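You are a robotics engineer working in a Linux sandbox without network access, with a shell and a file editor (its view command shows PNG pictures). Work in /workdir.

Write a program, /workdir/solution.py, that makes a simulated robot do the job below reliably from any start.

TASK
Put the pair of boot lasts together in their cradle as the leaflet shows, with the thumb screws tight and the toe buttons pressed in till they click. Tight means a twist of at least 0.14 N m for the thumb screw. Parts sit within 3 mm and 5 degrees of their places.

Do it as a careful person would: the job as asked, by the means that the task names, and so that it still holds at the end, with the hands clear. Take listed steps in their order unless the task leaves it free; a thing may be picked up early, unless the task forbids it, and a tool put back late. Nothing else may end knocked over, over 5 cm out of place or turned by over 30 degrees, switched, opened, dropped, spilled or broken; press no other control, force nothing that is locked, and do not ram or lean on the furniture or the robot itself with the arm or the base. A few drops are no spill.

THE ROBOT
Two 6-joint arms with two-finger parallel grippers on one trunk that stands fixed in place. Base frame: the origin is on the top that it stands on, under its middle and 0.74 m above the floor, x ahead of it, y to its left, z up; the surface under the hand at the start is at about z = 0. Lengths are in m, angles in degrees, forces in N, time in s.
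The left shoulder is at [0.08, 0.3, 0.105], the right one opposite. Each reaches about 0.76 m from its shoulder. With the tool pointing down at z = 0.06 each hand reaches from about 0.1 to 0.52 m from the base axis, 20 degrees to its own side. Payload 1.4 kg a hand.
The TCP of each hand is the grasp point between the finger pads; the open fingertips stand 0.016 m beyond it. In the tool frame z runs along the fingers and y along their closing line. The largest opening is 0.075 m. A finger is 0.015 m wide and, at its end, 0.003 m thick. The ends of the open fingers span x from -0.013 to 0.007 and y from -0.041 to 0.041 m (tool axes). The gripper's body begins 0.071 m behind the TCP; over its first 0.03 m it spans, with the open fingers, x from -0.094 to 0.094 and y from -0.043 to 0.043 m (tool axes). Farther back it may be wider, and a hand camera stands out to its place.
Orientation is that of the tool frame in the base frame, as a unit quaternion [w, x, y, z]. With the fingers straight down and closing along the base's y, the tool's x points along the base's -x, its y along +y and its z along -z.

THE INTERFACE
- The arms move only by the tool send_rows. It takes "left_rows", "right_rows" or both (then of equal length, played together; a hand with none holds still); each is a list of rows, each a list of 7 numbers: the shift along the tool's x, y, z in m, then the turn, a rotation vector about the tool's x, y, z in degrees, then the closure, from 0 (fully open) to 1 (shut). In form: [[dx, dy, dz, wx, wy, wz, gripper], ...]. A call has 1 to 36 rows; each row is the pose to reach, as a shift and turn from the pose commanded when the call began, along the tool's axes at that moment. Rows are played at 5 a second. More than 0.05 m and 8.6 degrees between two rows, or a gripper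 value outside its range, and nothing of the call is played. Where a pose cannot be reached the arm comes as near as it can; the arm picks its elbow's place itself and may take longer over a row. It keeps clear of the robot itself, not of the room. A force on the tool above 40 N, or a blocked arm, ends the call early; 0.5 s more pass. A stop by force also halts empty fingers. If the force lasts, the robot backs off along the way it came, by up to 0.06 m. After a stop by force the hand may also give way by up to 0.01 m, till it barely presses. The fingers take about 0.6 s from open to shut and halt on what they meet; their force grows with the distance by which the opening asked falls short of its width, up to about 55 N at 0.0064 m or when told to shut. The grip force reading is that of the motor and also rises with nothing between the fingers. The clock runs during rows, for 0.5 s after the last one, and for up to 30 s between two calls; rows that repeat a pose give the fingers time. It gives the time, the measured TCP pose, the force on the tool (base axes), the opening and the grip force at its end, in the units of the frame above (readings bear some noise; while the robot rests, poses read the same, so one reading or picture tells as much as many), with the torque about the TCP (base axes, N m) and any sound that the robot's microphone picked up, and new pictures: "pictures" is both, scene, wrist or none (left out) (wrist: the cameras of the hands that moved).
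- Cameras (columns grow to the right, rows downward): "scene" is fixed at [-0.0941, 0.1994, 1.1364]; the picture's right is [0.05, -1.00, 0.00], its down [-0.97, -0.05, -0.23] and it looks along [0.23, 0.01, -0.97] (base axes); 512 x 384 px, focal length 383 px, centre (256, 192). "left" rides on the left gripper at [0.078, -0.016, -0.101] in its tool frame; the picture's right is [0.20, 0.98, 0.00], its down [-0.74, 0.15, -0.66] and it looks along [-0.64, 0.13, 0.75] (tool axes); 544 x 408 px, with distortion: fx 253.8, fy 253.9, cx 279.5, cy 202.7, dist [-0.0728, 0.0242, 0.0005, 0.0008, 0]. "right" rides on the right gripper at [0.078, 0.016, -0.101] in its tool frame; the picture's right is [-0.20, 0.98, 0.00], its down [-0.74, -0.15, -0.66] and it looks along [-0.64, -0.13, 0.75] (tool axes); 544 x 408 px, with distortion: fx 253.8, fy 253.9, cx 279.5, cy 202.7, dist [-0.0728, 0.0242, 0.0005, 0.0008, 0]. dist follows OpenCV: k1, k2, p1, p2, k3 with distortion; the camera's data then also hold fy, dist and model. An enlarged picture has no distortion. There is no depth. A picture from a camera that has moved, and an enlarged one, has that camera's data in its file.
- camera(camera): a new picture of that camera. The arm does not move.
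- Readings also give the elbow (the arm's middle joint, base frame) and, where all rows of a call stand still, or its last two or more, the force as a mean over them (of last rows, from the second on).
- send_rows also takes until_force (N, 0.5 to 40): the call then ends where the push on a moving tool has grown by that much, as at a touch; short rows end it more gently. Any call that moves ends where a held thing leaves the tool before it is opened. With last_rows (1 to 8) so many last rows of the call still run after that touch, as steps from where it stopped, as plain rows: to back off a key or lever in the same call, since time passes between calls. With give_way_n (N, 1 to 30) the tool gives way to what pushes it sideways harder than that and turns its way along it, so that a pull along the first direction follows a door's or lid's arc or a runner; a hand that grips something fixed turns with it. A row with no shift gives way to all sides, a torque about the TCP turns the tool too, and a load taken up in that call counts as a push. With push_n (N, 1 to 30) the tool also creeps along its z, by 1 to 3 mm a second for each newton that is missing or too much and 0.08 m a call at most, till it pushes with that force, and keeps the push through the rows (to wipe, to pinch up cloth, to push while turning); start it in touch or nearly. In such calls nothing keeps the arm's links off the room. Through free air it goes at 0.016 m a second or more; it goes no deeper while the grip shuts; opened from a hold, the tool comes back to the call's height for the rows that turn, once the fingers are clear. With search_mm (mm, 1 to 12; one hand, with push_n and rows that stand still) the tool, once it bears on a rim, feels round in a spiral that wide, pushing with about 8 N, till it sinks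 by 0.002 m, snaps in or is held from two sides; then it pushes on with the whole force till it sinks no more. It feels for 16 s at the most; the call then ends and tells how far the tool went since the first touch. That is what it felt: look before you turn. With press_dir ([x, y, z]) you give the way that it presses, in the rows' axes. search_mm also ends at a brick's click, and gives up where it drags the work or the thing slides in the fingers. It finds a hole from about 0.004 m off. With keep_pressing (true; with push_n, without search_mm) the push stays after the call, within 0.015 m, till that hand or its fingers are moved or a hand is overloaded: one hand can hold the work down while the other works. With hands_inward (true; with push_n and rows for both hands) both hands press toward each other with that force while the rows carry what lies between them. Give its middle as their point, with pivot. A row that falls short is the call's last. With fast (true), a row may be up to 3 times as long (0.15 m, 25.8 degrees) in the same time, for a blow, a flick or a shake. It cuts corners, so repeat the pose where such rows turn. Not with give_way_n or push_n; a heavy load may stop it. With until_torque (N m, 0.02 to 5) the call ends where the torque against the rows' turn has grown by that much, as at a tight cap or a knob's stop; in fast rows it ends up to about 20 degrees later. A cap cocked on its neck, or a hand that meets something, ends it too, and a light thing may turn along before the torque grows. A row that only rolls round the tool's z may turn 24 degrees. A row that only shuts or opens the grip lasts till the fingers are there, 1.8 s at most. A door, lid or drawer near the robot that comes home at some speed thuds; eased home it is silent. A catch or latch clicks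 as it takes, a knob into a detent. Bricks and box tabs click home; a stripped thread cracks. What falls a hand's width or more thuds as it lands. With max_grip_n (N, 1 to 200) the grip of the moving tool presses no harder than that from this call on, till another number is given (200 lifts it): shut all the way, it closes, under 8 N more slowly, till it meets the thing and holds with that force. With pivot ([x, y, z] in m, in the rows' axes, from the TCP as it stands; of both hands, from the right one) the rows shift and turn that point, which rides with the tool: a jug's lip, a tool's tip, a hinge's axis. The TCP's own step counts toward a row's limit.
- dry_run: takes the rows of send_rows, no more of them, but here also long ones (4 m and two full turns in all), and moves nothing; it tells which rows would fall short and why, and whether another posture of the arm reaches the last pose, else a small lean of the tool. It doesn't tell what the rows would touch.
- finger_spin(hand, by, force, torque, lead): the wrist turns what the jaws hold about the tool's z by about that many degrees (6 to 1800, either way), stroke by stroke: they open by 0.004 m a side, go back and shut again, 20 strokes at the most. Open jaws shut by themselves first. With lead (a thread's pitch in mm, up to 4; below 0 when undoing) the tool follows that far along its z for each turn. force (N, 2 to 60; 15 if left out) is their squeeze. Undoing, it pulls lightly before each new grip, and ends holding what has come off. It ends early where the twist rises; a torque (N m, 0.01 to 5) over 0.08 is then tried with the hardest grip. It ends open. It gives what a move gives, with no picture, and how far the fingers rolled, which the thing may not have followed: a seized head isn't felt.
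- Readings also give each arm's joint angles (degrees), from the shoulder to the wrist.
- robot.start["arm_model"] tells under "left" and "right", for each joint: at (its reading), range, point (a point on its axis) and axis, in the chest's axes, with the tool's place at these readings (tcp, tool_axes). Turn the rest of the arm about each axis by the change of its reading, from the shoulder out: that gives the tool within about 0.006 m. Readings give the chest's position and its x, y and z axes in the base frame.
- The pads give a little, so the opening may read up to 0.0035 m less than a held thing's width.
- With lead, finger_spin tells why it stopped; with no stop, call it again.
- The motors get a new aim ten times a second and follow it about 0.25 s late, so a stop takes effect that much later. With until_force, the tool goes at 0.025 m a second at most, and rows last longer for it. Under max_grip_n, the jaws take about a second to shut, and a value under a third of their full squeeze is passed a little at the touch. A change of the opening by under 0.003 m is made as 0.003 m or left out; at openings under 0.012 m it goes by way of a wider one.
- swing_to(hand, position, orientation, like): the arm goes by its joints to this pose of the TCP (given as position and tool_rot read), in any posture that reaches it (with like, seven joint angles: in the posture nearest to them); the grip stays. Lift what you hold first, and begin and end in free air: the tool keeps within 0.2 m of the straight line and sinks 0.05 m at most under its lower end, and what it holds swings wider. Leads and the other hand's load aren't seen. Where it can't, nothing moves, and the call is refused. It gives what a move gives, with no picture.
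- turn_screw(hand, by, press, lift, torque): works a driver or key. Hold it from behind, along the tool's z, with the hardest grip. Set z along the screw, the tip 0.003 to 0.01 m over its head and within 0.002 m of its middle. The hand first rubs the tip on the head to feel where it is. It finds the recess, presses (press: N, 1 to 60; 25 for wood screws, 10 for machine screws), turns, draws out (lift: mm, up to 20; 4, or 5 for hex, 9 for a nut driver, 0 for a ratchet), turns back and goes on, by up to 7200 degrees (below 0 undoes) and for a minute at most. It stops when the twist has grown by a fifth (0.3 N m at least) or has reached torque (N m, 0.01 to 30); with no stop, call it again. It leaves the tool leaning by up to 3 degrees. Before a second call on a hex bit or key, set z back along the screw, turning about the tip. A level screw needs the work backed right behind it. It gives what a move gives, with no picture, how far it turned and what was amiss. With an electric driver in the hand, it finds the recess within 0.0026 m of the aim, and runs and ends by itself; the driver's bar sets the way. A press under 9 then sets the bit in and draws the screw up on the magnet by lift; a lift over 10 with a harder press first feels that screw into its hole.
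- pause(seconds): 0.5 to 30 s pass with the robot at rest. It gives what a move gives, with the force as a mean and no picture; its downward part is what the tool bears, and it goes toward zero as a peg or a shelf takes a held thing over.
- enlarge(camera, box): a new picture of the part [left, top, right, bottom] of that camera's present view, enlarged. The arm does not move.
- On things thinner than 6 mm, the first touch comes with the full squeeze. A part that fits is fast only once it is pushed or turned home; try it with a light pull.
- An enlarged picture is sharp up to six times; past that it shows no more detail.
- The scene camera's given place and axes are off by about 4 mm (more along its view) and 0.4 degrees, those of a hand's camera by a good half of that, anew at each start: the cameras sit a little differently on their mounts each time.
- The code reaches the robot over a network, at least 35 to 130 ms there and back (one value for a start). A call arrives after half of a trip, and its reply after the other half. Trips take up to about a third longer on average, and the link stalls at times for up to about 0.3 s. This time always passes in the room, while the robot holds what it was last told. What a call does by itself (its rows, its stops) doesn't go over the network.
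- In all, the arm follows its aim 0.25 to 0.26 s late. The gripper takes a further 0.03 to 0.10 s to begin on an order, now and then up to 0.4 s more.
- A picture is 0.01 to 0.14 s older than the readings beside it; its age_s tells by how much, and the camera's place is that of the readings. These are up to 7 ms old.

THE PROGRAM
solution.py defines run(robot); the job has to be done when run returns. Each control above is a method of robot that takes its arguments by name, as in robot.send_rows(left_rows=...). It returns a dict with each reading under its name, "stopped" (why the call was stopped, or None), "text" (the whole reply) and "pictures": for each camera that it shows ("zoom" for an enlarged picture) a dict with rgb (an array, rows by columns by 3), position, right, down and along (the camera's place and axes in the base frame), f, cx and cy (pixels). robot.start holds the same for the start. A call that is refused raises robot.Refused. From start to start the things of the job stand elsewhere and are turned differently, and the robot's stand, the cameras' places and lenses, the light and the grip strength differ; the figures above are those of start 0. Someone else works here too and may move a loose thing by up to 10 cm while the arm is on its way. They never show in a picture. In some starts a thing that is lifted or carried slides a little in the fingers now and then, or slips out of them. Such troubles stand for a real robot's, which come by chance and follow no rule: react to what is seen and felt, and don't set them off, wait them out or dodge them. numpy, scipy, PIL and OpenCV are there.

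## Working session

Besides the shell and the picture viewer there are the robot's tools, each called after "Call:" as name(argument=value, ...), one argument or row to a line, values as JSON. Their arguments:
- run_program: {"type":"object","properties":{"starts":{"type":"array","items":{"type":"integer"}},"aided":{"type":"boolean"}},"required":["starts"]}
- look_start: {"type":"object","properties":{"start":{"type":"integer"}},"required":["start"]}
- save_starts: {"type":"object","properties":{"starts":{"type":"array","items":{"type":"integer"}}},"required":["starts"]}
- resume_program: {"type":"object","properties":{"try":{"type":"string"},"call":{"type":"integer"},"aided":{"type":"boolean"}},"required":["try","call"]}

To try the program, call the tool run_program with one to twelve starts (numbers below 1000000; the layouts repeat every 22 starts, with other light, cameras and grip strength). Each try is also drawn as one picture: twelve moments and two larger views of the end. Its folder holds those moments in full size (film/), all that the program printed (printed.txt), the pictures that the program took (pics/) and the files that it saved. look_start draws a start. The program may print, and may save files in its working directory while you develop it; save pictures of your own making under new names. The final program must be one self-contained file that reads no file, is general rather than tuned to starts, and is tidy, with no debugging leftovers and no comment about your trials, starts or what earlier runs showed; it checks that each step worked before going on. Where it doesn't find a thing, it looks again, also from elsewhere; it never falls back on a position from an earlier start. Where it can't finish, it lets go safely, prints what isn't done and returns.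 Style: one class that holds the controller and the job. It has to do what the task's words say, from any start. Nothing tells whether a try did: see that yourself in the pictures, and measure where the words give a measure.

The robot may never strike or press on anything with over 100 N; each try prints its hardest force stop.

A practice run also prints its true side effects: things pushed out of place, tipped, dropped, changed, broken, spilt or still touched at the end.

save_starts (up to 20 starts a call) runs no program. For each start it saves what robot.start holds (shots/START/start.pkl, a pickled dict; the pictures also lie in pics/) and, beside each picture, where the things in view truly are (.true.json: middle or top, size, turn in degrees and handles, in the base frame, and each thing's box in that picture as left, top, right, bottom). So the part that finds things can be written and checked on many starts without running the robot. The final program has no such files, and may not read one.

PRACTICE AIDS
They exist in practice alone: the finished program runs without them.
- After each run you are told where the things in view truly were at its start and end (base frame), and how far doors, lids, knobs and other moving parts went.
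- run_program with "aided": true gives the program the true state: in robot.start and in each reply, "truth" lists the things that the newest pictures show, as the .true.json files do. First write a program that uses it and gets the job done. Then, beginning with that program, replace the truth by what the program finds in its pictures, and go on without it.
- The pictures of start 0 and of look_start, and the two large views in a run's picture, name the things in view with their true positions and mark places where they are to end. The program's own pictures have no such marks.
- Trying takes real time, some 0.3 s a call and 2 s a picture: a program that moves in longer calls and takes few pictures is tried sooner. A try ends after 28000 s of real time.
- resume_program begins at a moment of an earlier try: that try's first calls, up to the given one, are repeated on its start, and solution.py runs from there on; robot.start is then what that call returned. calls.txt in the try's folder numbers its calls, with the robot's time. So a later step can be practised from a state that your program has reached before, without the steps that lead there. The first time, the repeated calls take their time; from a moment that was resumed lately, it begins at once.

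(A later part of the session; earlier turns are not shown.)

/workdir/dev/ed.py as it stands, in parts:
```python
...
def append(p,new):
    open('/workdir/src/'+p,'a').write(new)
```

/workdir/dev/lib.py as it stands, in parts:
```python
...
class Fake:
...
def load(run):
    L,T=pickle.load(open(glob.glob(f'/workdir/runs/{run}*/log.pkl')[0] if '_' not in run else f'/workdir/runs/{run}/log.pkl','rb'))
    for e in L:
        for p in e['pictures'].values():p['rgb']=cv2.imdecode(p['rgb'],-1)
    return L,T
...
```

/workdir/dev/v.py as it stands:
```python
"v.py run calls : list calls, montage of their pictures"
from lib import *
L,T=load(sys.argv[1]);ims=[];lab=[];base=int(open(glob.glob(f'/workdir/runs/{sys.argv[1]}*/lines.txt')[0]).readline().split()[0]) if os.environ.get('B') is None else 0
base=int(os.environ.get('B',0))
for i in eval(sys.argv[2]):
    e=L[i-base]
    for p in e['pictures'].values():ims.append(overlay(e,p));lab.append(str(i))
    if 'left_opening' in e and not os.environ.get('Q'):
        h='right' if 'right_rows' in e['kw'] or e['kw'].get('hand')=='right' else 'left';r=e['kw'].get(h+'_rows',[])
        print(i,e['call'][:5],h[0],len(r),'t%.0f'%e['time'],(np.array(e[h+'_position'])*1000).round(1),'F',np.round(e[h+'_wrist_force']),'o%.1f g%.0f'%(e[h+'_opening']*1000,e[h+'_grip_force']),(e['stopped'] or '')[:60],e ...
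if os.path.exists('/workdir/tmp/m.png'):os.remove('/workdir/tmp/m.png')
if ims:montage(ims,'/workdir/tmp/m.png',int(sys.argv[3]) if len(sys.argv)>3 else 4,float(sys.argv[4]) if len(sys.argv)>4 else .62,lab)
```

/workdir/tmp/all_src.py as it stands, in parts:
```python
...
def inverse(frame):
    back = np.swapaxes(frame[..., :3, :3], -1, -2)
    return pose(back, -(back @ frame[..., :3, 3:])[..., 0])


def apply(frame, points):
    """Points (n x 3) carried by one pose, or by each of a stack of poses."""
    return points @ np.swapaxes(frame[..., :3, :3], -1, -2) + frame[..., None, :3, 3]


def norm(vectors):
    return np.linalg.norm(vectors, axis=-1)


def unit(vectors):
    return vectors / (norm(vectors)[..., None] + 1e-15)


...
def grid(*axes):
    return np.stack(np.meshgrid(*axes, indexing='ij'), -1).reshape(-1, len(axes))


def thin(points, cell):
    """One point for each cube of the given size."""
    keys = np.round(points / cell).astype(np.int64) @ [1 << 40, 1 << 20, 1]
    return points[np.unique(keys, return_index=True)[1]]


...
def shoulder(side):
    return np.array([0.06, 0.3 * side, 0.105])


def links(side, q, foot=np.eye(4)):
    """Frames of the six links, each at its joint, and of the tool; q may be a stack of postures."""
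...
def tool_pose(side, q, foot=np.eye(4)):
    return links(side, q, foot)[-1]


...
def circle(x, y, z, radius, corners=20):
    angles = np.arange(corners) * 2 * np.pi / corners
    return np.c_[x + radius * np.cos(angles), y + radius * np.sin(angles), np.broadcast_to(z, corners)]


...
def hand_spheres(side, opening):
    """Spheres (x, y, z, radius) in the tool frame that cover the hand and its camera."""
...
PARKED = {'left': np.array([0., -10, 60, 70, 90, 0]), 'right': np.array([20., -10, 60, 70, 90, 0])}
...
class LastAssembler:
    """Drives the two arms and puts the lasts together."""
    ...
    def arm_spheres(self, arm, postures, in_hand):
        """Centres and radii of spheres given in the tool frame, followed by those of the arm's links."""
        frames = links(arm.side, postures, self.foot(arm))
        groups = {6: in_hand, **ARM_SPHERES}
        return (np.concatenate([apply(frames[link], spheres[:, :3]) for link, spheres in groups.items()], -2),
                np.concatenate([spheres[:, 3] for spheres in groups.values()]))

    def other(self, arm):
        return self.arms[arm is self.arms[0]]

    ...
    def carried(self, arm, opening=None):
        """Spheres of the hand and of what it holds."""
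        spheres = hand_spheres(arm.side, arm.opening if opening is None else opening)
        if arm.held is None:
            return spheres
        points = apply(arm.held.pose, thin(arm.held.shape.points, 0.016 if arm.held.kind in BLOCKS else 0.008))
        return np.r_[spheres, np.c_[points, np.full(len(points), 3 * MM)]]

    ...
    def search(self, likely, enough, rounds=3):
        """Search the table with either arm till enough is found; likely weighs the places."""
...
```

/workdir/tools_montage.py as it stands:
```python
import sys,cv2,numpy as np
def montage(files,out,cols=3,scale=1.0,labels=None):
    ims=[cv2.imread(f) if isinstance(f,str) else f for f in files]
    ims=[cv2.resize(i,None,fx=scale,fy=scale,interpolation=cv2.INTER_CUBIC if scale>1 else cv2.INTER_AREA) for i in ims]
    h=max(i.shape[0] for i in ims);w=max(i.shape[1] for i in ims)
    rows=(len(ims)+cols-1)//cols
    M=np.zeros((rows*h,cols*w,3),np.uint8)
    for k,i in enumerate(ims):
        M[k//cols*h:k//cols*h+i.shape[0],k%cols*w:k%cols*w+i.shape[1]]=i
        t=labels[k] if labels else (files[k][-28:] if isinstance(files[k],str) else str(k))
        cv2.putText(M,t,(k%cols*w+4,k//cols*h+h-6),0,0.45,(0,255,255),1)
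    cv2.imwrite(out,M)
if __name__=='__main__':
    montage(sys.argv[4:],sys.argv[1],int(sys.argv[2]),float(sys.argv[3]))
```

```bash
cd /workdir/dev; cat > t11.py <<'E'
from lib import *
import re,collections
D=pickle.load(open('/workdir/runs/024_start3/probe.pkl','rb'))
J=LastAssembler(Fake(pickle.load(open(glob.glob('/workdir/shots/*/start.pkl')[0],'rb'))))
print(collections.Counter((d[0],(re.findall(r'row \d+: ([^;]*)',d[3]) or [d[3][:30]])[0]) for d in D))
B=[]
for side,way,oq,t in D:
    m=re.search(r'\(row (\d+): ([^;]*)',t);a=J.arms[side<0]
    n=int(m[1])-1 if m else 36
    B.append((side,way,n,m[2] if m else '',oq))
pickle.dump(B,open('/workdir/tmp/probe.pkl','wb'))
J.wall=2
for why in ("body","other arm"):
  for side in (1,-1):
    a=J.arms[side<0];rows=[]
    for s,way,n,w,oq in B:
        if s==side and why in w:
            J.other(a).q=oq;J.other(a).errors[:]=0;a.errors[:]=0
            room=J.room(a);c,r=J.arm_spheres(a,way[n],J.carried(a,.03));d,i=room.tree.query(c);g=d-r;k=g.argmin()
            up=links(side,way[n])[1];loc=apply(inverse(up),c[:57]);loc[:,2]-=np.clip(loc[:,2],0,.264)
            rows.append((g[k]*1000,k,*room.tree.data[i[k]]*1000,(norm(loc)-.04-r[:57]).min()*1000))
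    rows=np.array(sorted(rows,reverse=True));print(why,side,len(rows),len(c));
    if len(rows):print(np.round(np.percentile(rows[:,0],[10,50,75,90,100])));print(np.round(rows[:14]).astype(int))
E
python3 t11.py
```

```text
Counter({(1, 'every row is in reach'): 184, (-1, 'every row is in reach'): 176, (-1, "the arm would meet the robot's body"): 115, (1, "the arm would meet the robot's body"): 111, (1, 'the arm would meet the other arm'): 23, (-1, 'the arm would meet the other arm'): 23, (-1, 'joint 4 at its end (1 is at the shoulder)'): 8, (-1, 'joint 6 at its end (1 is at the shoulder)'): 7, (1, 'joint 4 at its end (1 is at the shoulder)'): 5, (1, 'joint 6 at its end (1 is at the shoulder)'): 5, (1, 'joint 4, 6 at its end (1 is at the shoulder)'): 1, (1, 'joint 3 at its end (1 is at the shoulder)'): 1, (-1, 'the arm is stretched'): 1})
body 1 111 62
[-18.  -3.   1.  11.  39.]
[[ 39  48 -43 -19 196 -84]
 [ 30  36  22  22 106 -84]
 [ 19  51  48 264 117 -84]
 [ 16  10  64 394  54 -84]
 [ 15  61 -39  15 205 -84]
 [ 14  48 -56 -19 254 -84]
 [ 13  51  52 262 113 -84]
 [ 13  42 -46  15 230 -84]
 [ 13  34  32  11 102 -84]
 [ 12  42  24 288 117 -84]
 [ 11  58 -68  -7 332 -84]
 [ 11  51  44 274 131 -84]
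 [ 10  51  90 282 123 -84]
 [ 10   4 -21   7 157 -84]]
body -1 115 62
[-17.  -3.   3.   9.  22.]
[[  22   51   80 -307  139  -84]
 [  21   51   26 -280  112  -84]
 [  19   51   67 -280  139  -84]
 [  17   51   98 -308  113  -84]
 [  17    0  152 -286   54  -84]
 [  15   36   88 -222   54  -84]
 [  14   51  -19   -4  154  -84]
 [  14   51   48 -336  117  -84]
 [  12    4  -34   -7  207  -84]
 [  11   37  -22   -4  161  -84]
 [  10    4  -22   11  154  -84]
 [   9   36  -50  -19  221  -84]
 [   9    5  184 -166   54  -84]
 [   9   30   94 -320  112  -84]]
other arm 1 23 62
[-17. -10.  -2.  -0.  34.]
[[  34   61  319 -160  409  -84]
 [  15   48   65 -252  213  -84]
 [   0    5  216 -126   54  -84]
 [  -1   42   22 -254  376  -84]
 [  -1   36   51 -257  382  -84]
 [  -2   26   27 -253  319  -84]
 [  -2   61  104 -272  233  -84]
 [  -2   61  205 -191  401  -84]
 [  -6   61   72 -249  260  -84]
 [  -7   61  208 -199  366  -84]
 [  -7   41   71 -261  329  -84]
 [ -10   61  186 -205  396  -84]
 [ -10   41   72 -249  225  -84]
 [ -11   49   74 -256  312  -84]]
other arm -1 23 62
[-15.  -8.  -3.  10.  22.]
[[ 22   5  98 308 113 -84]
 [ 20  36  43 250 395 -84]
 [ 11  42  51 246 347 -84]
 [  6  48  86 259 294 -84]
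 [  1  61  67 243 254 -84]
 [ -3  25  74 259 351 -84]
 [ -4  25 100 273 270 -84]
 [ -5  37  72 255 329 -84]
 [ -5  61  75 250 312 -84]
 [ -6  49  27 246 284 -84]
 [ -7  32  63 250 355 -84]
 [ -8  48  63 250 355 -84]
 [ -9  40  68 261 340 -84]
 [-11  49  67 243 231 -84]]
```

```bash
cd /workdir/dev; cat > t11.py <<'E'
from lib import *
B=pickle.load(open('/workdir/tmp/probe.pkl','rb'))
J=LastAssembler(Fake(pickle.load(open(glob.glob('/workdir/shots/*/start.pkl')[0],'rb'))))
for a in J.arms:a.errors[:]=0
G={'tip':range(0,24),'fing':range(24,44),'body':range(44,51),'cam':range(51,53),'up':range(53,56),'fore':range(56,60),'wrist':range(60,62)}
def seg(c,a,b):
    a,b=np.array(a),np.array(b);t=np.clip((c-a)@(b-a)/((b-a)@(b-a)),0,1);return norm(c-a-t[...,None]*(b-a))
def feats(side,q,oq):
    a=J.arms[side<0];c,r=J.arm_spheres(a,q,hand_spheres(side,.03));F={}
    F['post']=seg(c,(-.027,0,.1),(-.19,0,.7))-.022;F['pbase']=seg(c,(0,0,0),(0,0,.07))-.047
    F['own']=seg(c,(.06,.3*side,0),(.06,.3*side,.105))-.04;F['oth']=seg(c,(.06,-.3*side,0),(.06,-.3*side,.105))-.04
    F['plate']=np.minimum(*[norm(np.maximum(abs(c-[.06,s*.3,0])-[.036,.1,.003],0)) for s in(1,-1)])
    loc=apply(inverse(links(side,q)[1]),c);F['upper']=seg(loc,(0,0,0),(0,0,.264))-.04;F['upper'][...,53:60]=1;F['own'][...,53:56]=1
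    o=J.other(a);oc,orr=J.arm_spheres(o,oq,hand_spheres(o.side,0));F['oarm']=(norm(c[...,None,:]-oc)-orr).min(-1)
    F['oup']=seg(apply(inverse(links(o.side,oq)[1]),c),(0,0,0),(0,0,.264))-.04
    return {(k,g):(v-r)[...,list(ix)].min(-1)*1000 for k,v in F.items() for g,ix in G.items()}
ok=[];bad=[]
for side,way,n,w,oq in B:
    f=feats(side,way,oq);keys=list(f);M=np.array([f[k] for k in keys]).T
    ok.append(M[:n])
    if 'meet' in w:bad.append(M[n])
ok=np.concatenate(ok);bad=np.array(bad);lo=ok.min(0)
rel=bad-lo;who=rel.argmin(1)
for j,k in enumerate(keys):
    if lo[j]<30:print(k,'ok min %.0f p1 %s'%(lo[j],np.round(np.sort(ok[:,j])[[5,20,60]])),'bad',np.round(np.sort(bad[who==j,j]))[::-1][:12].astype(int))
f=feats(1,np.array([106,-21,150,65,136,-63.]),PARKED['right']);print(sorted((round(float(v)),k) for k,v in f.items())[:5])
f=feats(-1,np.array([102,-11,122,74,115,-94.]),PARKED['left']);print(sorted((round(float(v)),k) for k,v in f.items())[:5])
f=feats(-1,np.array([82,50,42,70,88,-8.]),PARKED['left']);print(sorted((round(float(v)),k) for k,v in f.items())[:5])
f=feats(-1,np.array([99,37,34,73,97,94.]),PARKED['left']);print(sorted((round(float(v)),k) for k,v in f.items())[:5])
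E
python3 t11.py
```

```text
('post', 'tip') ok min -9 p1 [-1.  8. 23.] bad [-10 -18]
('post', 'fing') ok min -4 p1 [-2.  2. 13.] bad [ -4  -4  -5  -5  -7  -9 -10 -12 -19]
('post', 'body') ok min -5 p1 [ 3.  9. 19.] bad [ -7  -8  -9 -11 -12 -18]
('post', 'cam') ok min -6 p1 [-4.  3. 13.] bad [ -7  -7  -8  -9 -10 -14 -17]
('post', 'fore') ok min -5 p1 [ 6. 15. 31.] bad [ -5  -6  -6  -7 -13 -14]
('post', 'wrist') ok min -11 p1 [-0. 14. 28.] bad [-12 -18 -20]
('pbase', 'tip') ok min -24 p1 [-16.  -2.  11.] bad [-30]
('pbase', 'fing') ok min -28 p1 [-13.   2.  14.] bad []
('pbase', 'body') ok min -13 p1 [ 0. 13. 28.] bad [-19 -22 -26]
('pbase', 'cam') ok min -2 p1 [ 8. 23. 44.] bad [ -3 -14]
('pbase', 'wrist') ok min 8 p1 [13. 31. 49.] bad [7 3]
('own', 'tip') ok min 1 p1 [ 8. 24. 44.] bad [ 1 -2 -3]
('own', 'fing') ok min 0 p1 [13. 19. 28.] bad [-6]
('own', 'body') ok min -0 p1 [11. 19. 30.] bad []
('own', 'cam') ok min 4 p1 [12. 18. 23.] bad [-2]
('own', 'wrist') ok min 15 p1 [26. 40. 59.] bad []
('oth', 'tip') ok min 23 p1 [38. 53. 79.] bad [21 18  9]
('oth', 'fing') ok min 19 p1 [38. 57. 76.] bad [19  8]
('oth', 'body') ok min 26 p1 [47. 73. 90.] bad [13]
('plate', 'tip') ok min -2 p1 [ 9. 19. 38.] bad []
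('plate', 'fing') ok min 5 p1 [16. 23. 33.] bad [-3]
('plate', 'body') ok min 10 p1 [17. 31. 43.] bad [9]
('plate', 'cam') ok min -10 p1 [17. 37. 54.] bad []
('upper', 'tip') ok min -1 p1 [12. 21. 35.] bad [-5]
('upper', 'fing') ok min -2 p1 [-0.  6. 17.] bad [-3 -4 -5 -6 -6 -6]
('upper', 'body') ok min -4 p1 [ 1.  7. 15.] bad [-5 -6]
('upper', 'cam') ok min -11 p1 [-7. -3.  2.] bad [-12 -12 -14]
('upper', 'wrist') ok min -3 p1 [ 9. 22. 39.] bad [-7]
('oarm', 'tip') ok min -13 p1 [-4.  9. 25.] bad [-17 -26 -30]
('oarm', 'fing') ok min -23 p1 [-14.  -1.   8.] bad []
('oarm', 'body') ok min -29 p1 [-16.   1.  15.] bad []
('oarm', 'cam') ok min 22 p1 [59. 73. 87.] bad []
('oarm', 'wrist') ok min 3 p1 [ 8. 16. 24.] bad [ 2  1 -2 -2 -4]
('oup', 'tip') ok min -10 p1 [-3.  7. 27.] bad [-14 -19]
('oup', 'fing') ok min -14 p1 [-2.  8. 19.] bad [-24]
('oup', 'body') ok min 1 p1 [10. 18. 33.] bad [  0   0  -1  -5  -9  -9 -11 -24]
('oup', 'cam') ok min 26 p1 [40. 60. 88.] bad []
('oup', 'wrist') ok min 6 p1 [19. 33. 52.] bad [-7]
[(31, ('upper', 'body')), (45, ('upper', 'fing')), (49, ('own', 'body')), (52, ('plate', 'fing')), (52, ('upper', 'wrist'))]
[(25, ('post', 'wrist')), (46, ('pbase', 'fing')), (53, ('post', 'body')), (58, ('pbase', 'body')), (60, ('post', 'fing'))]
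[(3, ('oup', 'fing')), (9, ('oup', 'body')), (28, ('oarm', 'body')), (28, ('oth', 'fing')), (30, ('oarm', 'wrist'))]
[(28, ('oarm', 'fing')), (30, ('oup', 'fing')), (39, ('oarm', 'body')), (41, ('oup', 'body')), (46, ('oarm', 'tip'))]
```

```bash
cd /workdir/dev; cat >> t11.py <<'E'
print()
for side,way,n,w,oq in B:
    if 'meet' in w:
        f=feats(side,way[n],oq);s=sorted((round(float(v)),k) for k,v in f.items())
        if s[0][0]>1 and s[0][1][0]!='oth':
            t=tool_pose(side,way[n]);print(side,np.round(way[n]).astype(int),np.round(t[:3,3]*1000).astype(int),w[19:26],*['%d %s-%s'%(v,*k) for v,k in s[:3]])
E
python3 t11.py | sed -n '/^$/,$p'
```

```text
1 [ 85  53  51  79 141  28] [ 217 -122   75] the oth 8 oup-wrist 21 oarm-wrist 49 oarm-fore
1 [ 56  52  35  29 104  33] [ 449 -247  202] the oth 14 oarm-wrist 75 oarm-fore 79 oarm-body
1 [ 95  -8 119  68 106 -90] [128  58 114] the rob 30 pbase-fing 43 post-body 47 post-fing
1 [-76  15 149  67  52  37] [192 315  50] the rob 8 plate-fing 9 plate-body 20 upper-body
1 [ 60 -19 144  70  27 -91] [  9 133  79] the rob 30 upper-cam 36 plate-cam 37 own-cam
1 [ 72 -16 133  31  39  21] [  5  25 138] the rob 2 pbase-tip 4 post-tip 22 pbase-fing
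1 [ 99  17  73  79  89 -90] [ 40 -88 178] the rob 12 post-body 14 post-fing 44 post-wrist
1 [-102    5  144   73   44   51] [183 415  86] the rob 35 plate-fing 40 upper-body 47 upper-fing
1 [108 -22 115  59 106 -96] [ 57   8 203] the rob 12 post-fing 21 post-body 44 post-wrist
1 [-57  30 139  79 149 -89] [ -2 508  58] the rob 26 plate-body 31 plate-fing 50 upper-body
1 [102  -7 131  64  84 -18] [ 26 155  47] the rob 7 upper-cam 12 pbase-fing 14 post-wrist
1 [ 95   3 143  64  53  92] [-86 176  43] the rob 8 pbase-wrist 38 post-wrist 39 plate-fing
1 [ 94   4 135  68  46 -70] [-34 180  30] the rob 7 pbase-wrist 26 pbase-body 29 post-wrist
1 [ 97 -18 109  62  93  81] [ -8  19 190] the rob 8 post-tip 16 post-fing 32 post-cam
1 [ 35  -3 148  63  52 106] [ 83 118  38] the rob 24 upper-body 34 plate-fing 35 upper-fing
1 [ 74  11 122  81  84   7] [ 73 176  66] the rob 22 upper-cam 49 plate-tip 51 pbase-body
1 [-125  -20  153   67   33   56] [146 455 112] the rob 25 upper-body 35 upper-wrist 41 own-body
1 [105  24  88  20  81 -68] [ -72 -230  133] the rob 9 post-fore 54 post-wrist 83 oup-cam
1 [103 -16 125  26 105 -12] [ 36 -37 142] the rob 2 post-body 8 post-fing 22 pbase-tip
1 [ 87  27  55  42  50 -45] [   7 -247  283] the oth 4 oarm-tip 5 oarm-fing 7 oup-tip
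1 [-125  -42  167   16  151  -31] [-145  322   81] the rob 17 upper-cam 19 own-cam 35 upper-wrist
1 [ 75  10 116  79  85  81] [54 98 60] the rob 5 post-cam 32 pbase-cam 34 pbase-fing
1 [77  0 98 79 51 70] [-14   9 218] the rob 7 post-tip 32 post-fing 40 post-cam
1 [-110   13  133   50  143   31] [-111  425   19] the rob 32 plate-cam 50 upper-cam 57 own-cam
1 [105  -9 120  45 126 -99] [112 -33 173] the rob 5 post-wrist 10 post-body 27 post-fing
1 [ 89  43  57  60  27 -12] [ -74 -170  154] the oth 7 oarm-wrist 8 oup-wrist 26 oarm-body
1 [-129  -25  157   42   42   72] [ 94 498  70] the rob 43 plate-fing 46 upper-wrist 49 upper-body
1 [102  37  73  77  69 -16] [-61 -40  61] the rob 4 post-cam 10 pbase-fing 10 pbase-tip
1 [ 91   0 112  70  81 -47] [62 71 88] the rob 12 pbase-fing 14 post-fing 18 post-body
1 [-113   12  151   63   33   39] [170 434  74] the rob 10 plate-fing 16 plate-body 38 upper-body
1 [-48  26 136  74 136  69] [ 44 417  19] the rob 11 plate-fing 11 plate-tip 31 own-cam
1 [83 28 97 14 97 85] [ 102 -232   59] the rob 13 oup-fing 13 oup-tip 18 oth-tip
1 [ 65  10 130  70  86  10] [ 89 192  31] the rob 13 plate-tip 17 upper-cam 39 plate-fing
1 [ 78  -7 154  56  43  29] [-59 204  51] the rob 17 plate-fing 22 upper-body 28 plate-body
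1 [ 68  32  50  34 110   8] [ 324 -222  282] the oth 10 oarm-wrist 16 oarm-body 19 oarm-fing
1 [102  -5 128  74  48  -6] [-73 190 105] the rob 13 post-wrist 16 upper-cam 42 pbase-body
1 [ 76 -15 120  48  55  70] [  0   3 178] the rob 10 post-tip 32 post-fing 38 pbase-tip
1 [ 93  -3 163  48 154 -44] [220 229  69] the rob 10 plate-body 14 upper-wrist 21 upper-body
1 [-86 -36 148  63  77 -65] [ 66 421  39] the rob 15 upper-body 18 upper-fing 19 plate-tip
1 [ 78  38  44  53 110 -43] [ 259 -219  227] the oth 4 oarm-wrist 23 oarm-body 49 oarm-fing
1 [ 78 -27 172  23  31  70] [-79 165  52] the rob 6 upper-wrist 9 plate-body 13 plate-fing
1 [ 97  35  38  52 133 -53] [ 132 -228  330] the oth 9 oarm-fing 11 oup-fing 25 oarm-body
1 [-70  -2 147  37 141   6] [ -4 489  23] the rob 6 upper-cam 16 own-cam 49 plate-cam
1 [71 41 32 77 84 23] [ 186 -178  211] the oth 9 oarm-wrist 29 oarm-body 54 oarm-fing
1 [72 34 59 49 50 19] [ 102 -215  196] the oth 6 oarm-wrist 33 oup-tip 38 oarm-tip
1 [ 89   7 149  66 143 -46] [213 221  78] the rob 28 plate-body 30 plate-fing 37 pbase-wrist
1 [-69  -4 139  74 101 -85] [ 26 421  39] the rob 30 plate-tip 31 upper-fing 38 upper-body
1 [ 22  28 146  76  27  56] [ 99 106  84] the rob 32 plate-fing 37 plate-body 40 upper-body
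1 [-125    5  128   77  109   42] [-28 381  52] the rob 49 plate-tip 52 upper-cam 58 upper-fing
1 [100  24  75  77 115 -85] [  98 -103  159] the rob 38 post-body 42 post-wrist 47 post-fing
1 [100  39  66  79 133  18] [ 98 -92 103] the rob 6 post-cam 21 pbase-cam 41 post-fore
1 [ 91  34  36  61  66 -24] [   1 -228  276] the oth 12 oarm-fing 16 oup-fing 18 oarm-tip
1 [ 14  24 147  80 146 -69] [191 433  85] the rob 19 upper-body 31 own-body 31 upper-fing
1 [ 94 -18 127  38 141  97] [137 -15 152] the rob 8 post-cam 35 pbase-cam 63 post-wrist
1 [-68  -7 136  61 102 -17] [ 66 442  36] the rob 3 upper-cam 30 plate-tip 31 own-cam
1 [74 32 65 16 62 52] [ 116 -294  261] the oth 2 oarm-wrist 6 oarm-tip 7 oup-tip
-1 [ 88  27  83  72 105  31] [92 46 77] the rob 9 post-cam 30 pbase-cam 39 pbase-fing
-1 [104  44  61  71  88 -17] [-37 120  46] the rob 7 post-cam 13 post-fore 16 pbase-cam
-1 [104  38  63  66  98 -10] [-20 140  84] the rob 4 post-cam 22 post-fore 36 pbase-cam
-1 [102 -12 113  56 106  58] [  9 -10 144] the rob 3 post-fing 6 post-tip 7 post-body
-1 [ 88  41  52  53 137  54] [180 234 154] the oth 9 oarm-wrist 12 oup-wrist 26 oup-body
-1 [ 97  -3  99  80  79 -48] [ 31 -55 158] the rob 8 post-fing 14 post-body 42 pbase-tip
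-1 [ 88 -12 112  57  80  73] [ -1  -3 165] the rob 10 post-tip 14 post-cam 19 post-fing
-1 [-80 -35 150  32 112  94] [  82 -555   72] the rob 94 upper-wrist 100 upper-body 110 own-wrist
-1 [-88 -29 150  28  40 -34] [ 178 -500   72] the rob 40 upper-cam 44 plate-cam 52 own-cam
-1 [86  8 83 66 97 55] [ 71  76 188] the rob 3 post-cam 93 pbase-tip 99 post-body
-1 [87 31 35 64 76  6] [ 47 205 304] the oth 33 oarm-fing 37 oarm-tip 37 oup-fing
-1 [109 -31 138  25 116 -30] [ 58 -13 150] the rob 2 post-fing 14 post-body 29 pbase-tip
-1 [-70 -34 160  42 117 -51] [   1 -451   22] the rob 28 plate-fing 29 upper-body 31 plate-tip
-1 [-77  24 118  83  90 -10] [  82 -420   52] the rob 13 upper-cam 38 plate-tip 59 plate-fing
-1 [ 77 -28 153  28  45 -44] [ 13 -82  45] the rob 9 pbase-fing 10 pbase-tip 27 plate-cam
-1 [104  42  80  81 152  12] [115  58  91] the rob 2 post-fore 4 pbase-body 14 pbase-cam
-1 [-85 -15 139  65  88  13] [  84 -410   42] the rob 2 upper-cam 24 plate-tip 27 own-cam
-1 [141 -40 142  42  72 -14] [-127 -202   99] the rob 2 upper-cam 20 own-cam 98 upper-body
-1 [-81  -9 145  71 128 -67] [ -59 -412   80] the rob 28 upper-body 33 upper-fing 46 own-fing
-1 [ 96  31  47  62 127  33] [ 89 205 249] the oth 23 oarm-fing 25 oup-fing 29 oarm-body
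-1 [106  42  65  77 112 -42] [ 35 111  77] the rob 3 post-fore 37 pbase-fing 43 pbase-tip
-1 [ 79   9 144  67 138 -77] [ 233 -212   65] the rob 44 upper-body 48 plate-body 50 pbase-wrist
-1 [101  -9 154  69  38   5] [ -77 -293   80] the rob 2 upper-body 2 upper-cam 15 own-body
-1 [-91 -19 138  72  77 -65] [  55 -410   50] the rob 26 upper-fing 33 plate-tip 35 upper-body
-1 [ 70 -16 150  66  38  55] [ -53 -163  101] the rob 34 upper-body 49 upper-fing 50 plate-fing
-1 [86  8 88 75 68 35] [ -4  12 182] the rob 7 post-tip 18 post-fing 42 post-cam
-1 [102  22  71  49  73  -9] [-80 159 190] the rob 6 post-cam 43 post-fore 60 post-wrist
-1 [ 93 -24 134  13 137  50] [142  31 178] the rob 12 post-cam 17 pbase-cam 79 post-wrist
-1 [ 96   7  95  80  93 -39] [ 67 -35 139] the rob 4 post-fing 5 post-body 36 pbase-tip
-1 [ 79  17 136  79 120 -78] [ 199 -222   52] the rob 28 plate-fing 39 upper-fing 42 pbase-wrist
-1 [ 97   4 136  45 144  11] [ 167 -102   47] the rob 3 pbase-wrist 8 post-wrist 20 pbase-body
-1 [  1 -17 161  13  35   2] [ 219 -161   21] the rob 18 own-cam 21 upper-cam 37 plate-cam
-1 [ 76  14 145  54 141 -83] [ 249 -196   36] the rob 33 plate-body 44 plate-fing 55 pbase-wrist
-1 [-118   -6  147   36   34  -50] [  85 -511   20] the rob 10 plate-cam 46 own-cam 54 upper-cam
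-1 [ 94 -15 114  60  62 -36] [-10 -51 151] the rob 4 post-fing 17 post-tip 21 post-body
-1 [102 -29 157  23 131  -9] [ 137 -100   44] the rob 10 upper-cam 17 own-cam 28 pbase-fing
-1 [ 98  -3 100  52  89 -71] [ 48  70 187] the rob 5 post-body 8 post-fing 45 post-wrist
-1 [ 98 -21 132  39  93 -74] [ 72 -10 109] the rob 10 post-fing 13 pbase-fing 13 pbase-tip
-1 [-113   -2  144   66   91  -63] [ -11 -354   10] the rob 10 plate-tip 18 plate-fing 22 upper-fing
-1 [ 89  44  30  74 119 -69] [190 212 237] the oth 18 oarm-body 22 oup-body 24 oarm-fing
-1 [ 40  -3 148  61  59  30] [  48 -174   36] the rob 14 plate-fing 15 plate-tip 23 upper-body
-1 [106  23  90  29  59  92] [-197  138  158] the rob 3 post-fore 38 post-wrist 61 post-body
-1 [ 77 -17 117  52  54  54] [ -5 -17 198] the rob 7 post-tip 28 post-fing 59 pbase-tip
-1 [102 -12 136  36 135  16] [116 -51  73] the rob 12 post-wrist 18 pbase-fing 21 pbase-body
```

```bash
cd /workdir/dev; cat > t12.py <<'E'
exec(open('t11.py').read().split('ok=[];bad=[]')[0])
U=[];O=[]
for side,way,n,w,oq in B:
    O.append(way[:n])
    if 'body' in w:
        f=feats(side,way[n],oq);s=sorted((round(float(v)),k) for k,v in f.items())
        if s[0][0]>14:U.append(way[n])
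U=np.array(list(U)+[[106,-21,150,65,136,-63],[102,-11,122,74,115,-94]]);O=np.concatenate(O)
def rel(q):
    fr=links(1,q);return inverse(fr[2])@fr[6],inverse(fr[1])@fr[6],fr
from scipy.spatial import cKDTree as K
t=K(O[:,3:]);t4=K(O[:,2:])
for q in U:
    a,b,fr=rel(q);d,i=t.query(q[3:]);d4,i4=t4.query(q[2:])
    c=apply(a,hand_spheres(1,.03)[:,:3]);g=seg(c,(.045,0,.06),(.245,0,.06))-.035-hand_spheres(1,.03)[:,3]
    w=fr[4][:3,3]-shoulder(1)
    print(np.round(q).astype(int),'nearest ok wrist %.0f; with elbow %.0f'%(d,d4),'fore gap %.0f sphere %d'%(g.min()*1000,g.argmin()),'wrist r,z',np.round([np.hypot(*w[:2])*1000,w[2]*1000]))
import matplotlib
E
python3 t12.py 2>&1 | grep -v matplotlib | head -40
```

```text
[ 95  -8 119  68 106 -90] nearest ok wrist 2; with elbow 2 fore gap 47 sphere 50 wrist r,z [233. 157.]
[ 60 -19 144  70  27 -91] nearest ok wrist 2; with elbow 2 fore gap 32 sphere 50 wrist r,z [149.  85.]
[-102    5  144   73   44   51] nearest ok wrist 1; with elbow 2 fore gap 39 sphere 50 wrist r,z [169.  29.]
[-57  30 139  79 149 -89] nearest ok wrist 1; with elbow 2 fore gap 34 sphere 50 wrist r,z [188. -29.]
[ 35  -3 148  63  52 106] nearest ok wrist 2; with elbow 2 fore gap 42 sphere 50 wrist r,z [162.  31.]
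[ 74  11 122  81  84   7] nearest ok wrist 0; with elbow 1 fore gap 48 sphere 50 wrist r,z [251.  74.]
[-125  -20  153   67   33   56] nearest ok wrist 1; with elbow 2 fore gap 34 sphere 50 wrist r,z [122.  54.]
[-125  -42  167   16  151  -31] nearest ok wrist 1; with elbow 2 fore gap 33 sphere 50 wrist r,z [125.  47.]
[-110   13  133   50  143   31] nearest ok wrist 1; with elbow 2 fore gap 36 sphere 50 wrist r,z [244.  17.]
[-129  -25  157   42   42   72] nearest ok wrist 1; with elbow 2 fore gap 38 sphere 50 wrist r,z [137.  46.]
[ 78  -7 154  56  43  29] nearest ok wrist 1; with elbow 2 fore gap 39 sphere 50 wrist r,z [141.  20.]
[-86 -36 148  63  77 -65] nearest ok wrist 1; with elbow 2 fore gap 48 sphere 50 wrist r,z [122. 106.]
[ 89   7 149  66 143 -46] nearest ok wrist 1; with elbow 2 fore gap 36 sphere 50 wrist r,z [155.   8.]
[-69  -4 139  74 101 -85] nearest ok wrist 2; with elbow 2 fore gap 48 sphere 50 wrist r,z [180.  67.]
[ 22  28 146  76  27  56] nearest ok wrist 1; with elbow 2 fore gap 32 sphere 50 wrist r,z [160. -30.]
[-125    5  128   77  109   42] nearest ok wrist 1; with elbow 1 fore gap 47 sphere 50 wrist r,z [227.  76.]
[100  24  75  77 115 -85] nearest ok wrist 2; with elbow 2 fore gap 46 sphere 50 wrist r,z [385. 187.]
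[ 14  24 147  80 146 -69] nearest ok wrist 1; with elbow 2 fore gap 35 sphere 50 wrist r,z [156. -15.]
[-80 -35 150  32 112  94] nearest ok wrist 2; with elbow 3 fore gap 46 sphere 50 wrist r,z [157. 108.]
[-88 -29 150  28  40 -34] nearest ok wrist 1; with elbow 2 fore gap 38 sphere 50 wrist r,z [170.  92.]
[-70 -34 160  42 117 -51] nearest ok wrist 1; with elbow 2 fore gap 45 sphere 50 wrist r,z [120.  51.]
[-81  -9 145  71 128 -67] nearest ok wrist 1; with elbow 2 fore gap 42 sphere 50 wrist r,z [157.  60.]
[ 79   9 144  67 138 -77] nearest ok wrist 2; with elbow 2 fore gap 38 sphere 50 wrist r,z [178.  13.]
[-91 -19 138  72  77 -65] nearest ok wrist 1; with elbow 2 fore gap 48 sphere 50 wrist r,z [162. 109.]
[ 70 -16 150  66  38  55] nearest ok wrist 1; with elbow 2 fore gap 37 sphere 50 wrist r,z [140.  56.]
[ 79  17 136  79 120 -78] nearest ok wrist 2; with elbow 3 fore gap 44 sphere 50 wrist r,z [204.  16.]
[  1 -17 161  13  35   2] nearest ok wrist 1; with elbow 2 fore gap 36 sphere 50 wrist r,z [163.  21.]
[ 76  14 145  54 141 -83] nearest ok wrist 1; with elbow 2 fore gap 37 sphere 50 wrist r,z [190. -13.]
[106 -21 150  65 136 -63] nearest ok wrist 1; with elbow 12 fore gap 39 sphere 50 wrist r,z [136.  67.]
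[102 -11 122  74 115 -94] nearest ok wrist 4; with elbow 8 fore gap 46 sphere 50 wrist r,z [213. 154.]
Traceback (most recent call last):
  File "/workdir/dev/t12.py", line 18, in <module>
```

```bash
cd /workdir/dev; cat > t12.py <<'E'
exec(open('t11.py').read().split('ok=[];bad=[]')[0])
U=[];O=[]
for side,way,n,w,oq in B:
    O.append(way[max(0,n-6):n])
    if 'body' in w:
        f=feats(side,way[n],oq);s=sorted((round(float(v)),k) for k,v in f.items())
        if s[0][0]>14:U.append(way[n])
U=np.array(list(U));O=np.concatenate(O);print(len(U),len(O))
P=grid(np.arange(-.14,.15,.02),np.arange(-.12,.13,.02),np.arange(-.24,.02,.02))
res=[]
for src in (6,4,3):
  for dst,a,b in ((1,(0,0,.03),(0,0,.264)),(2,(.045,0,.06),(.2,0,.06)),(2,(.2,0,.06),(.245,0,.06)),(0,(0,0,-.1),(0,0,0)),(0,(.02,0,0),(.02,0,.001)),(3,(0,0,0),(0,0,-.074)),(3,(.052,0,-.065),(.052,0,-.064))):
    if dst>=src:continue
    PP=P if src==6 else P+[0,0,.12]
    def d(q):
        fr=links(1,q);return seg(apply(inverse(fr[dst])@fr[src],PP),a,b)
    lo=d(O).min(0);hit=d(U)<lo+.0005;k=hit.sum(0).argmax()
    print(src,dst,a,'best',np.round(PP[k]*1000),'dist %.0f'%(lo[k]*1000),'explains',hit[:,k].sum(),np.flatnonzero(hit[:,k]))
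E
python3 t12.py 2>&1 | head -40
```

```text
28 3960
6 1 (0, 0, 0.03) best [ -80.   80. -120.] dist 53 explains 2 [ 4 14]
6 2 (0.045, 0, 0.06) best [ -20.    0. -240.] dist 22 explains 1 [5]
6 2 (0.2, 0, 0.06) best [ -40.    0. -180.] dist 60 explains 3 [ 0 13 16]
6 0 (0, 0, -0.1) best [-140.   20. -100.] dist 80 explains 3 [ 4 14 17]
6 0 (0.02, 0, 0) best [-140.  -80. -100.] dist 29 explains 2 [ 3 17]
6 3 (0, 0, 0) best [-120.  -20.   -0.] dist 184 explains 28 [ 0  1  2  3  4  5  6  7  8  9 10 11 12 13 14 15 16 17 18 19 20 21 22 23 24 25 26 27]
6 3 (0.052, 0, -0.065) best [-100. -100. -180.] dist 62 explains 4 [ 2  6 14 24]
4 1 (0, 0, 0.03) best [-120.  -80.  -20.] dist 29 explains 2 [ 3 17]
4 2 (0.045, 0, 0.06) best [-20. -20.  80.] dist 23 explains 2 [11 23]
4 2 (0.2, 0, 0.06) best [ 0.  0. -0.] dist 74 explains 28 [ 0  1  2  3  4  5  6  7  8  9 10 11 12 13 14 15 16 17 18 19 20 21 22 23 24 25 26 27]
4 0 (0, 0, -0.1) best [-140. -120.  -80.] dist 14 explains 1 [27]
4 0 (0.02, 0, 0) best [-100.  -80.  -80.] dist 15 explains 2 [21 22]
4 3 (0, 0, 0) best [-140.  -40. -120.] dist 189 explains 28 [ 0  1  2  3  4  5  6  7  8  9 10 11 12 13 14 15 16 17 18 19 20 21 22 23 24 25 26 27]
4 3 (0.052, 0, -0.065) best [-140.    0.   -0.] dist 192 explains 28 [ 0  1  2  3  4  5  6  7  8  9 10 11 12 13 14 15 16 17 18 19 20 21 22 23 24 25 26 27]
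3 1 (0, 0, 0.03) best [-140. -120. -120.] dist 120 explains 10 [ 1  2  4 11 12 14 17 21 22 24]
3 2 (0.045, 0, 0.06) best [   0. -120.   -0.] dist 128 explains 28 [ 0  1  2  3  4  5  6  7  8  9 10 11 12 13 14 15 16 17 18 19 20 21 22 23 24 25 26 27]
3 2 (0.2, 0, 0.06) best [ -20. -120. -120.] dist 170 explains 28 [ 0  1  2  3  4  5  6  7  8  9 10 11 12 13 14 15 16 17 18 19 20 21 22 23 24 25 26 27]
3 0 (0, 0, -0.1) best [-140. -120. -120.] dist 120 explains 2 [ 9 20]
3 0 (0.02, 0, 0) best [-140. -120.  -40.] dist 120 explains 1 [26]
```

```bash
cd /workdir/dev; cat > t12.py <<'E'
exec(open('t11.py').read().split('ok=[];bad=[]')[0])
from PIL import Image,ImageDraw
def obst(side,q):
    up=links(side,q)[1];t=np.linspace(0,1,30)[:,None]
    return [(apply(up,t*[0,0,.264]),.035),(t*[-.19,0,.7],.02),(t*[0,0,.07],.047),(t*[0,0,.105]+[.06,.3*side,0],.04)]
dirs=unit(np.random.default_rng(0).normal(size=(60,3)))
def cloud(side,q):
    P=np.concatenate([(c[:,None]+r*dirs).reshape(-1,3) for c,r in obst(side,q)]);return apply(inverse(tool_pose(side,q)),P)*[1,side,1]
free=[]
for side,way,n,w,oq in B:
    for q in way[max(0,n-9):n:2]:
        c=cloud(side,q);free.append(c[(abs(c)<[.2,.2,.3]).all(1)][::2])
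free=thin(np.concatenate(free),.004);T=cKDTree(free);print(len(free))
for side,way,n,w,oq in B:
    if 'body' in w:
        f=feats(side,way[n],oq);s=sorted((round(float(v)),k) for k,v in f.items())
        if s[0][0]>14:
            c=cloud(side,way[n]);c=c[(abs(c)<[.2,.2,.3]).all(1)]
            if len(c):d=T.query(c)[0];print(s[0],np.round(c[d.argmax()]*1000),'%.0f'%(d.max()*1000))
ims=[]
for z in range(-220,1,20):
    im=np.full((300,300,3),255,np.uint8);p=free[abs(free[:,2]*1000-z)<8]
    for x,y,_ in p*1000:cv2.circle(im,(int(150+y),int(150-x)),1,(0,0,0),-1)
    for x,y,zz,r in hand_spheres(1,.03)*1000:
        if abs(zz-z)<r:cv2.circle(im,(int(150+y),int(150-x)),int((r*r-(zz-z)**2)**.5),(255,0,0),1)
    ims.append(im)
montage(ims,'/workdir/tmp/m.png',4,1,[str(z) for z in range(-220,1,20)])
E
python3 t12.py 2>&1 | head -40
```

```text
841131
(30, ('pbase', 'fing')) [-181.   81.  108.] 19
(30, ('upper', 'cam')) [-198.   47.   60.] 9
(35, ('plate', 'fing')) [-165.  132.    4.] 5
(26, ('plate', 'body')) [-174.   -4.  -72.] 6
(24, ('upper', 'body')) [-185.   43.   -9.] 6
(22, ('upper', 'cam')) [52. 44. 69.] 5
(25, ('upper', 'body')) [ -89.   91. -136.] 7
(17, ('upper', 'cam')) [  45.  -29. -210.] 8
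(32, ('plate', 'cam')) [  94.  127. -200.] 4
(43, ('plate', 'fing')) [ -41.  106. -173.] 5
(17, ('plate', 'fing')) [-187. -113.  -24.] 6
(15, ('upper', 'body')) [  10. -110.  -17.] 5
(28, ('plate', 'body')) [ -93.  130. -256.] 15
(30, ('plate', 'tip')) [-42. -83.  50.] 4
(32, ('plate', 'fing')) [-40. -34. 200.] 9
(49, ('plate', 'tip')) [82. 82. 23.] 5
(38, ('post', 'body')) [ -96.  -49. -244.] 6
(19, ('upper', 'body')) [-200.  -30.  -60.] 6
(94, ('upper', 'wrist')) [ -97.  139. -247.] 11
(40, ('upper', 'cam')) [  64. -136. -251.] 4
(28, ('plate', 'fing')) [  48.  -64. -217.] 7
(28, ('upper', 'body')) [ -95. -107.  -19.] 5
(44, ('upper', 'body')) [ -93.  130. -269.] 15
(26, ('upper', 'fing')) [ 41. -81.  94.] 5
(34, ('upper', 'body')) [ -28.   93. -137.] 6
(28, ('plate', 'fing')) [-134.  103. -195.] 13
(18, ('own', 'cam')) [ 170. -176.  115.] 6
(33, ('plate', 'body')) [ -72.   94. -295.] 10
```

View /workdir/tmp/m.png

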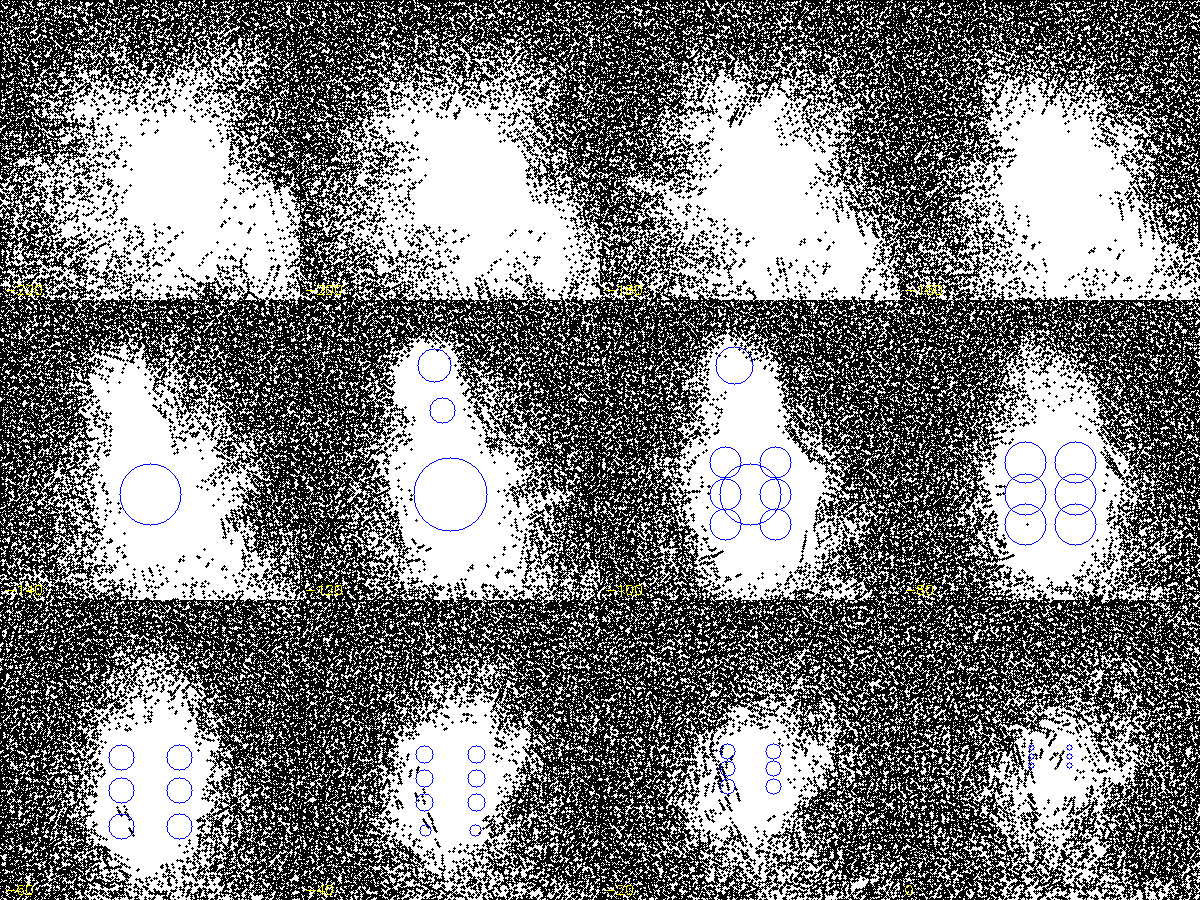

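```bash
cd /workdir/dev; python3 v.py 023_start18 'list(range(54,72))' 4 .62 | cut -c1-120; cat t9.py
```

```text
54 send_ l 3 t85 [335.7 322.9  92.5] F [ 1.  1. -0.] o24.3 g0  
55 send_ l 15 t88 [504.9  95.6  69.5] F [-4.  3. -1.] o24.3 g0  
58 send_ l 6 t91 [516.6  98.8  40.3] F [-1.  1.  0.] o24.3 g0  
61 send_ l 6 t93 [504.4  94.   81.5] F [ 4. -3.  1.] o24.3 g0  
62 send_ l 3 t96 [503.   92.5  81.3] F [ 0. -1.  0.] o0.0 g42  
63 send_ l 20 t101 [514.6  64.1 148.1] F [ 1.  0. -1.] o0.0 g43  
65 send_ l 7 t103 [553.   92.1 294.9] F [1. 0. 0.] o0.0 g43  
67 send_ l 8 t106 [490.4 124.2 143.7] F [-0. -0.  0.] o0.0 g43  
69 send_ l 7 t108 [362.9 109.3 241.3] F [ 1. -0.  1.] o0.0 g43  
71 send_ l 7 t117 [484.1 172.8 153.7] F [-1. -1.  0.] o0.0 g43  
from lib import *
J=loadJ(sys.argv[1]);print('wall',J.wall)
for i in eval(sys.argv[2]):
    p=J.parts[i];print(p.name,p.pose is not None and (p.pose[:3,3]*1000).round(),p.pose is not None and p.pose[:3,2].round(2))
    if p.pose is not None:why(J,p)
cv2.imwrite('/workdir/tmp/map.png',mapimg(J,5))
```

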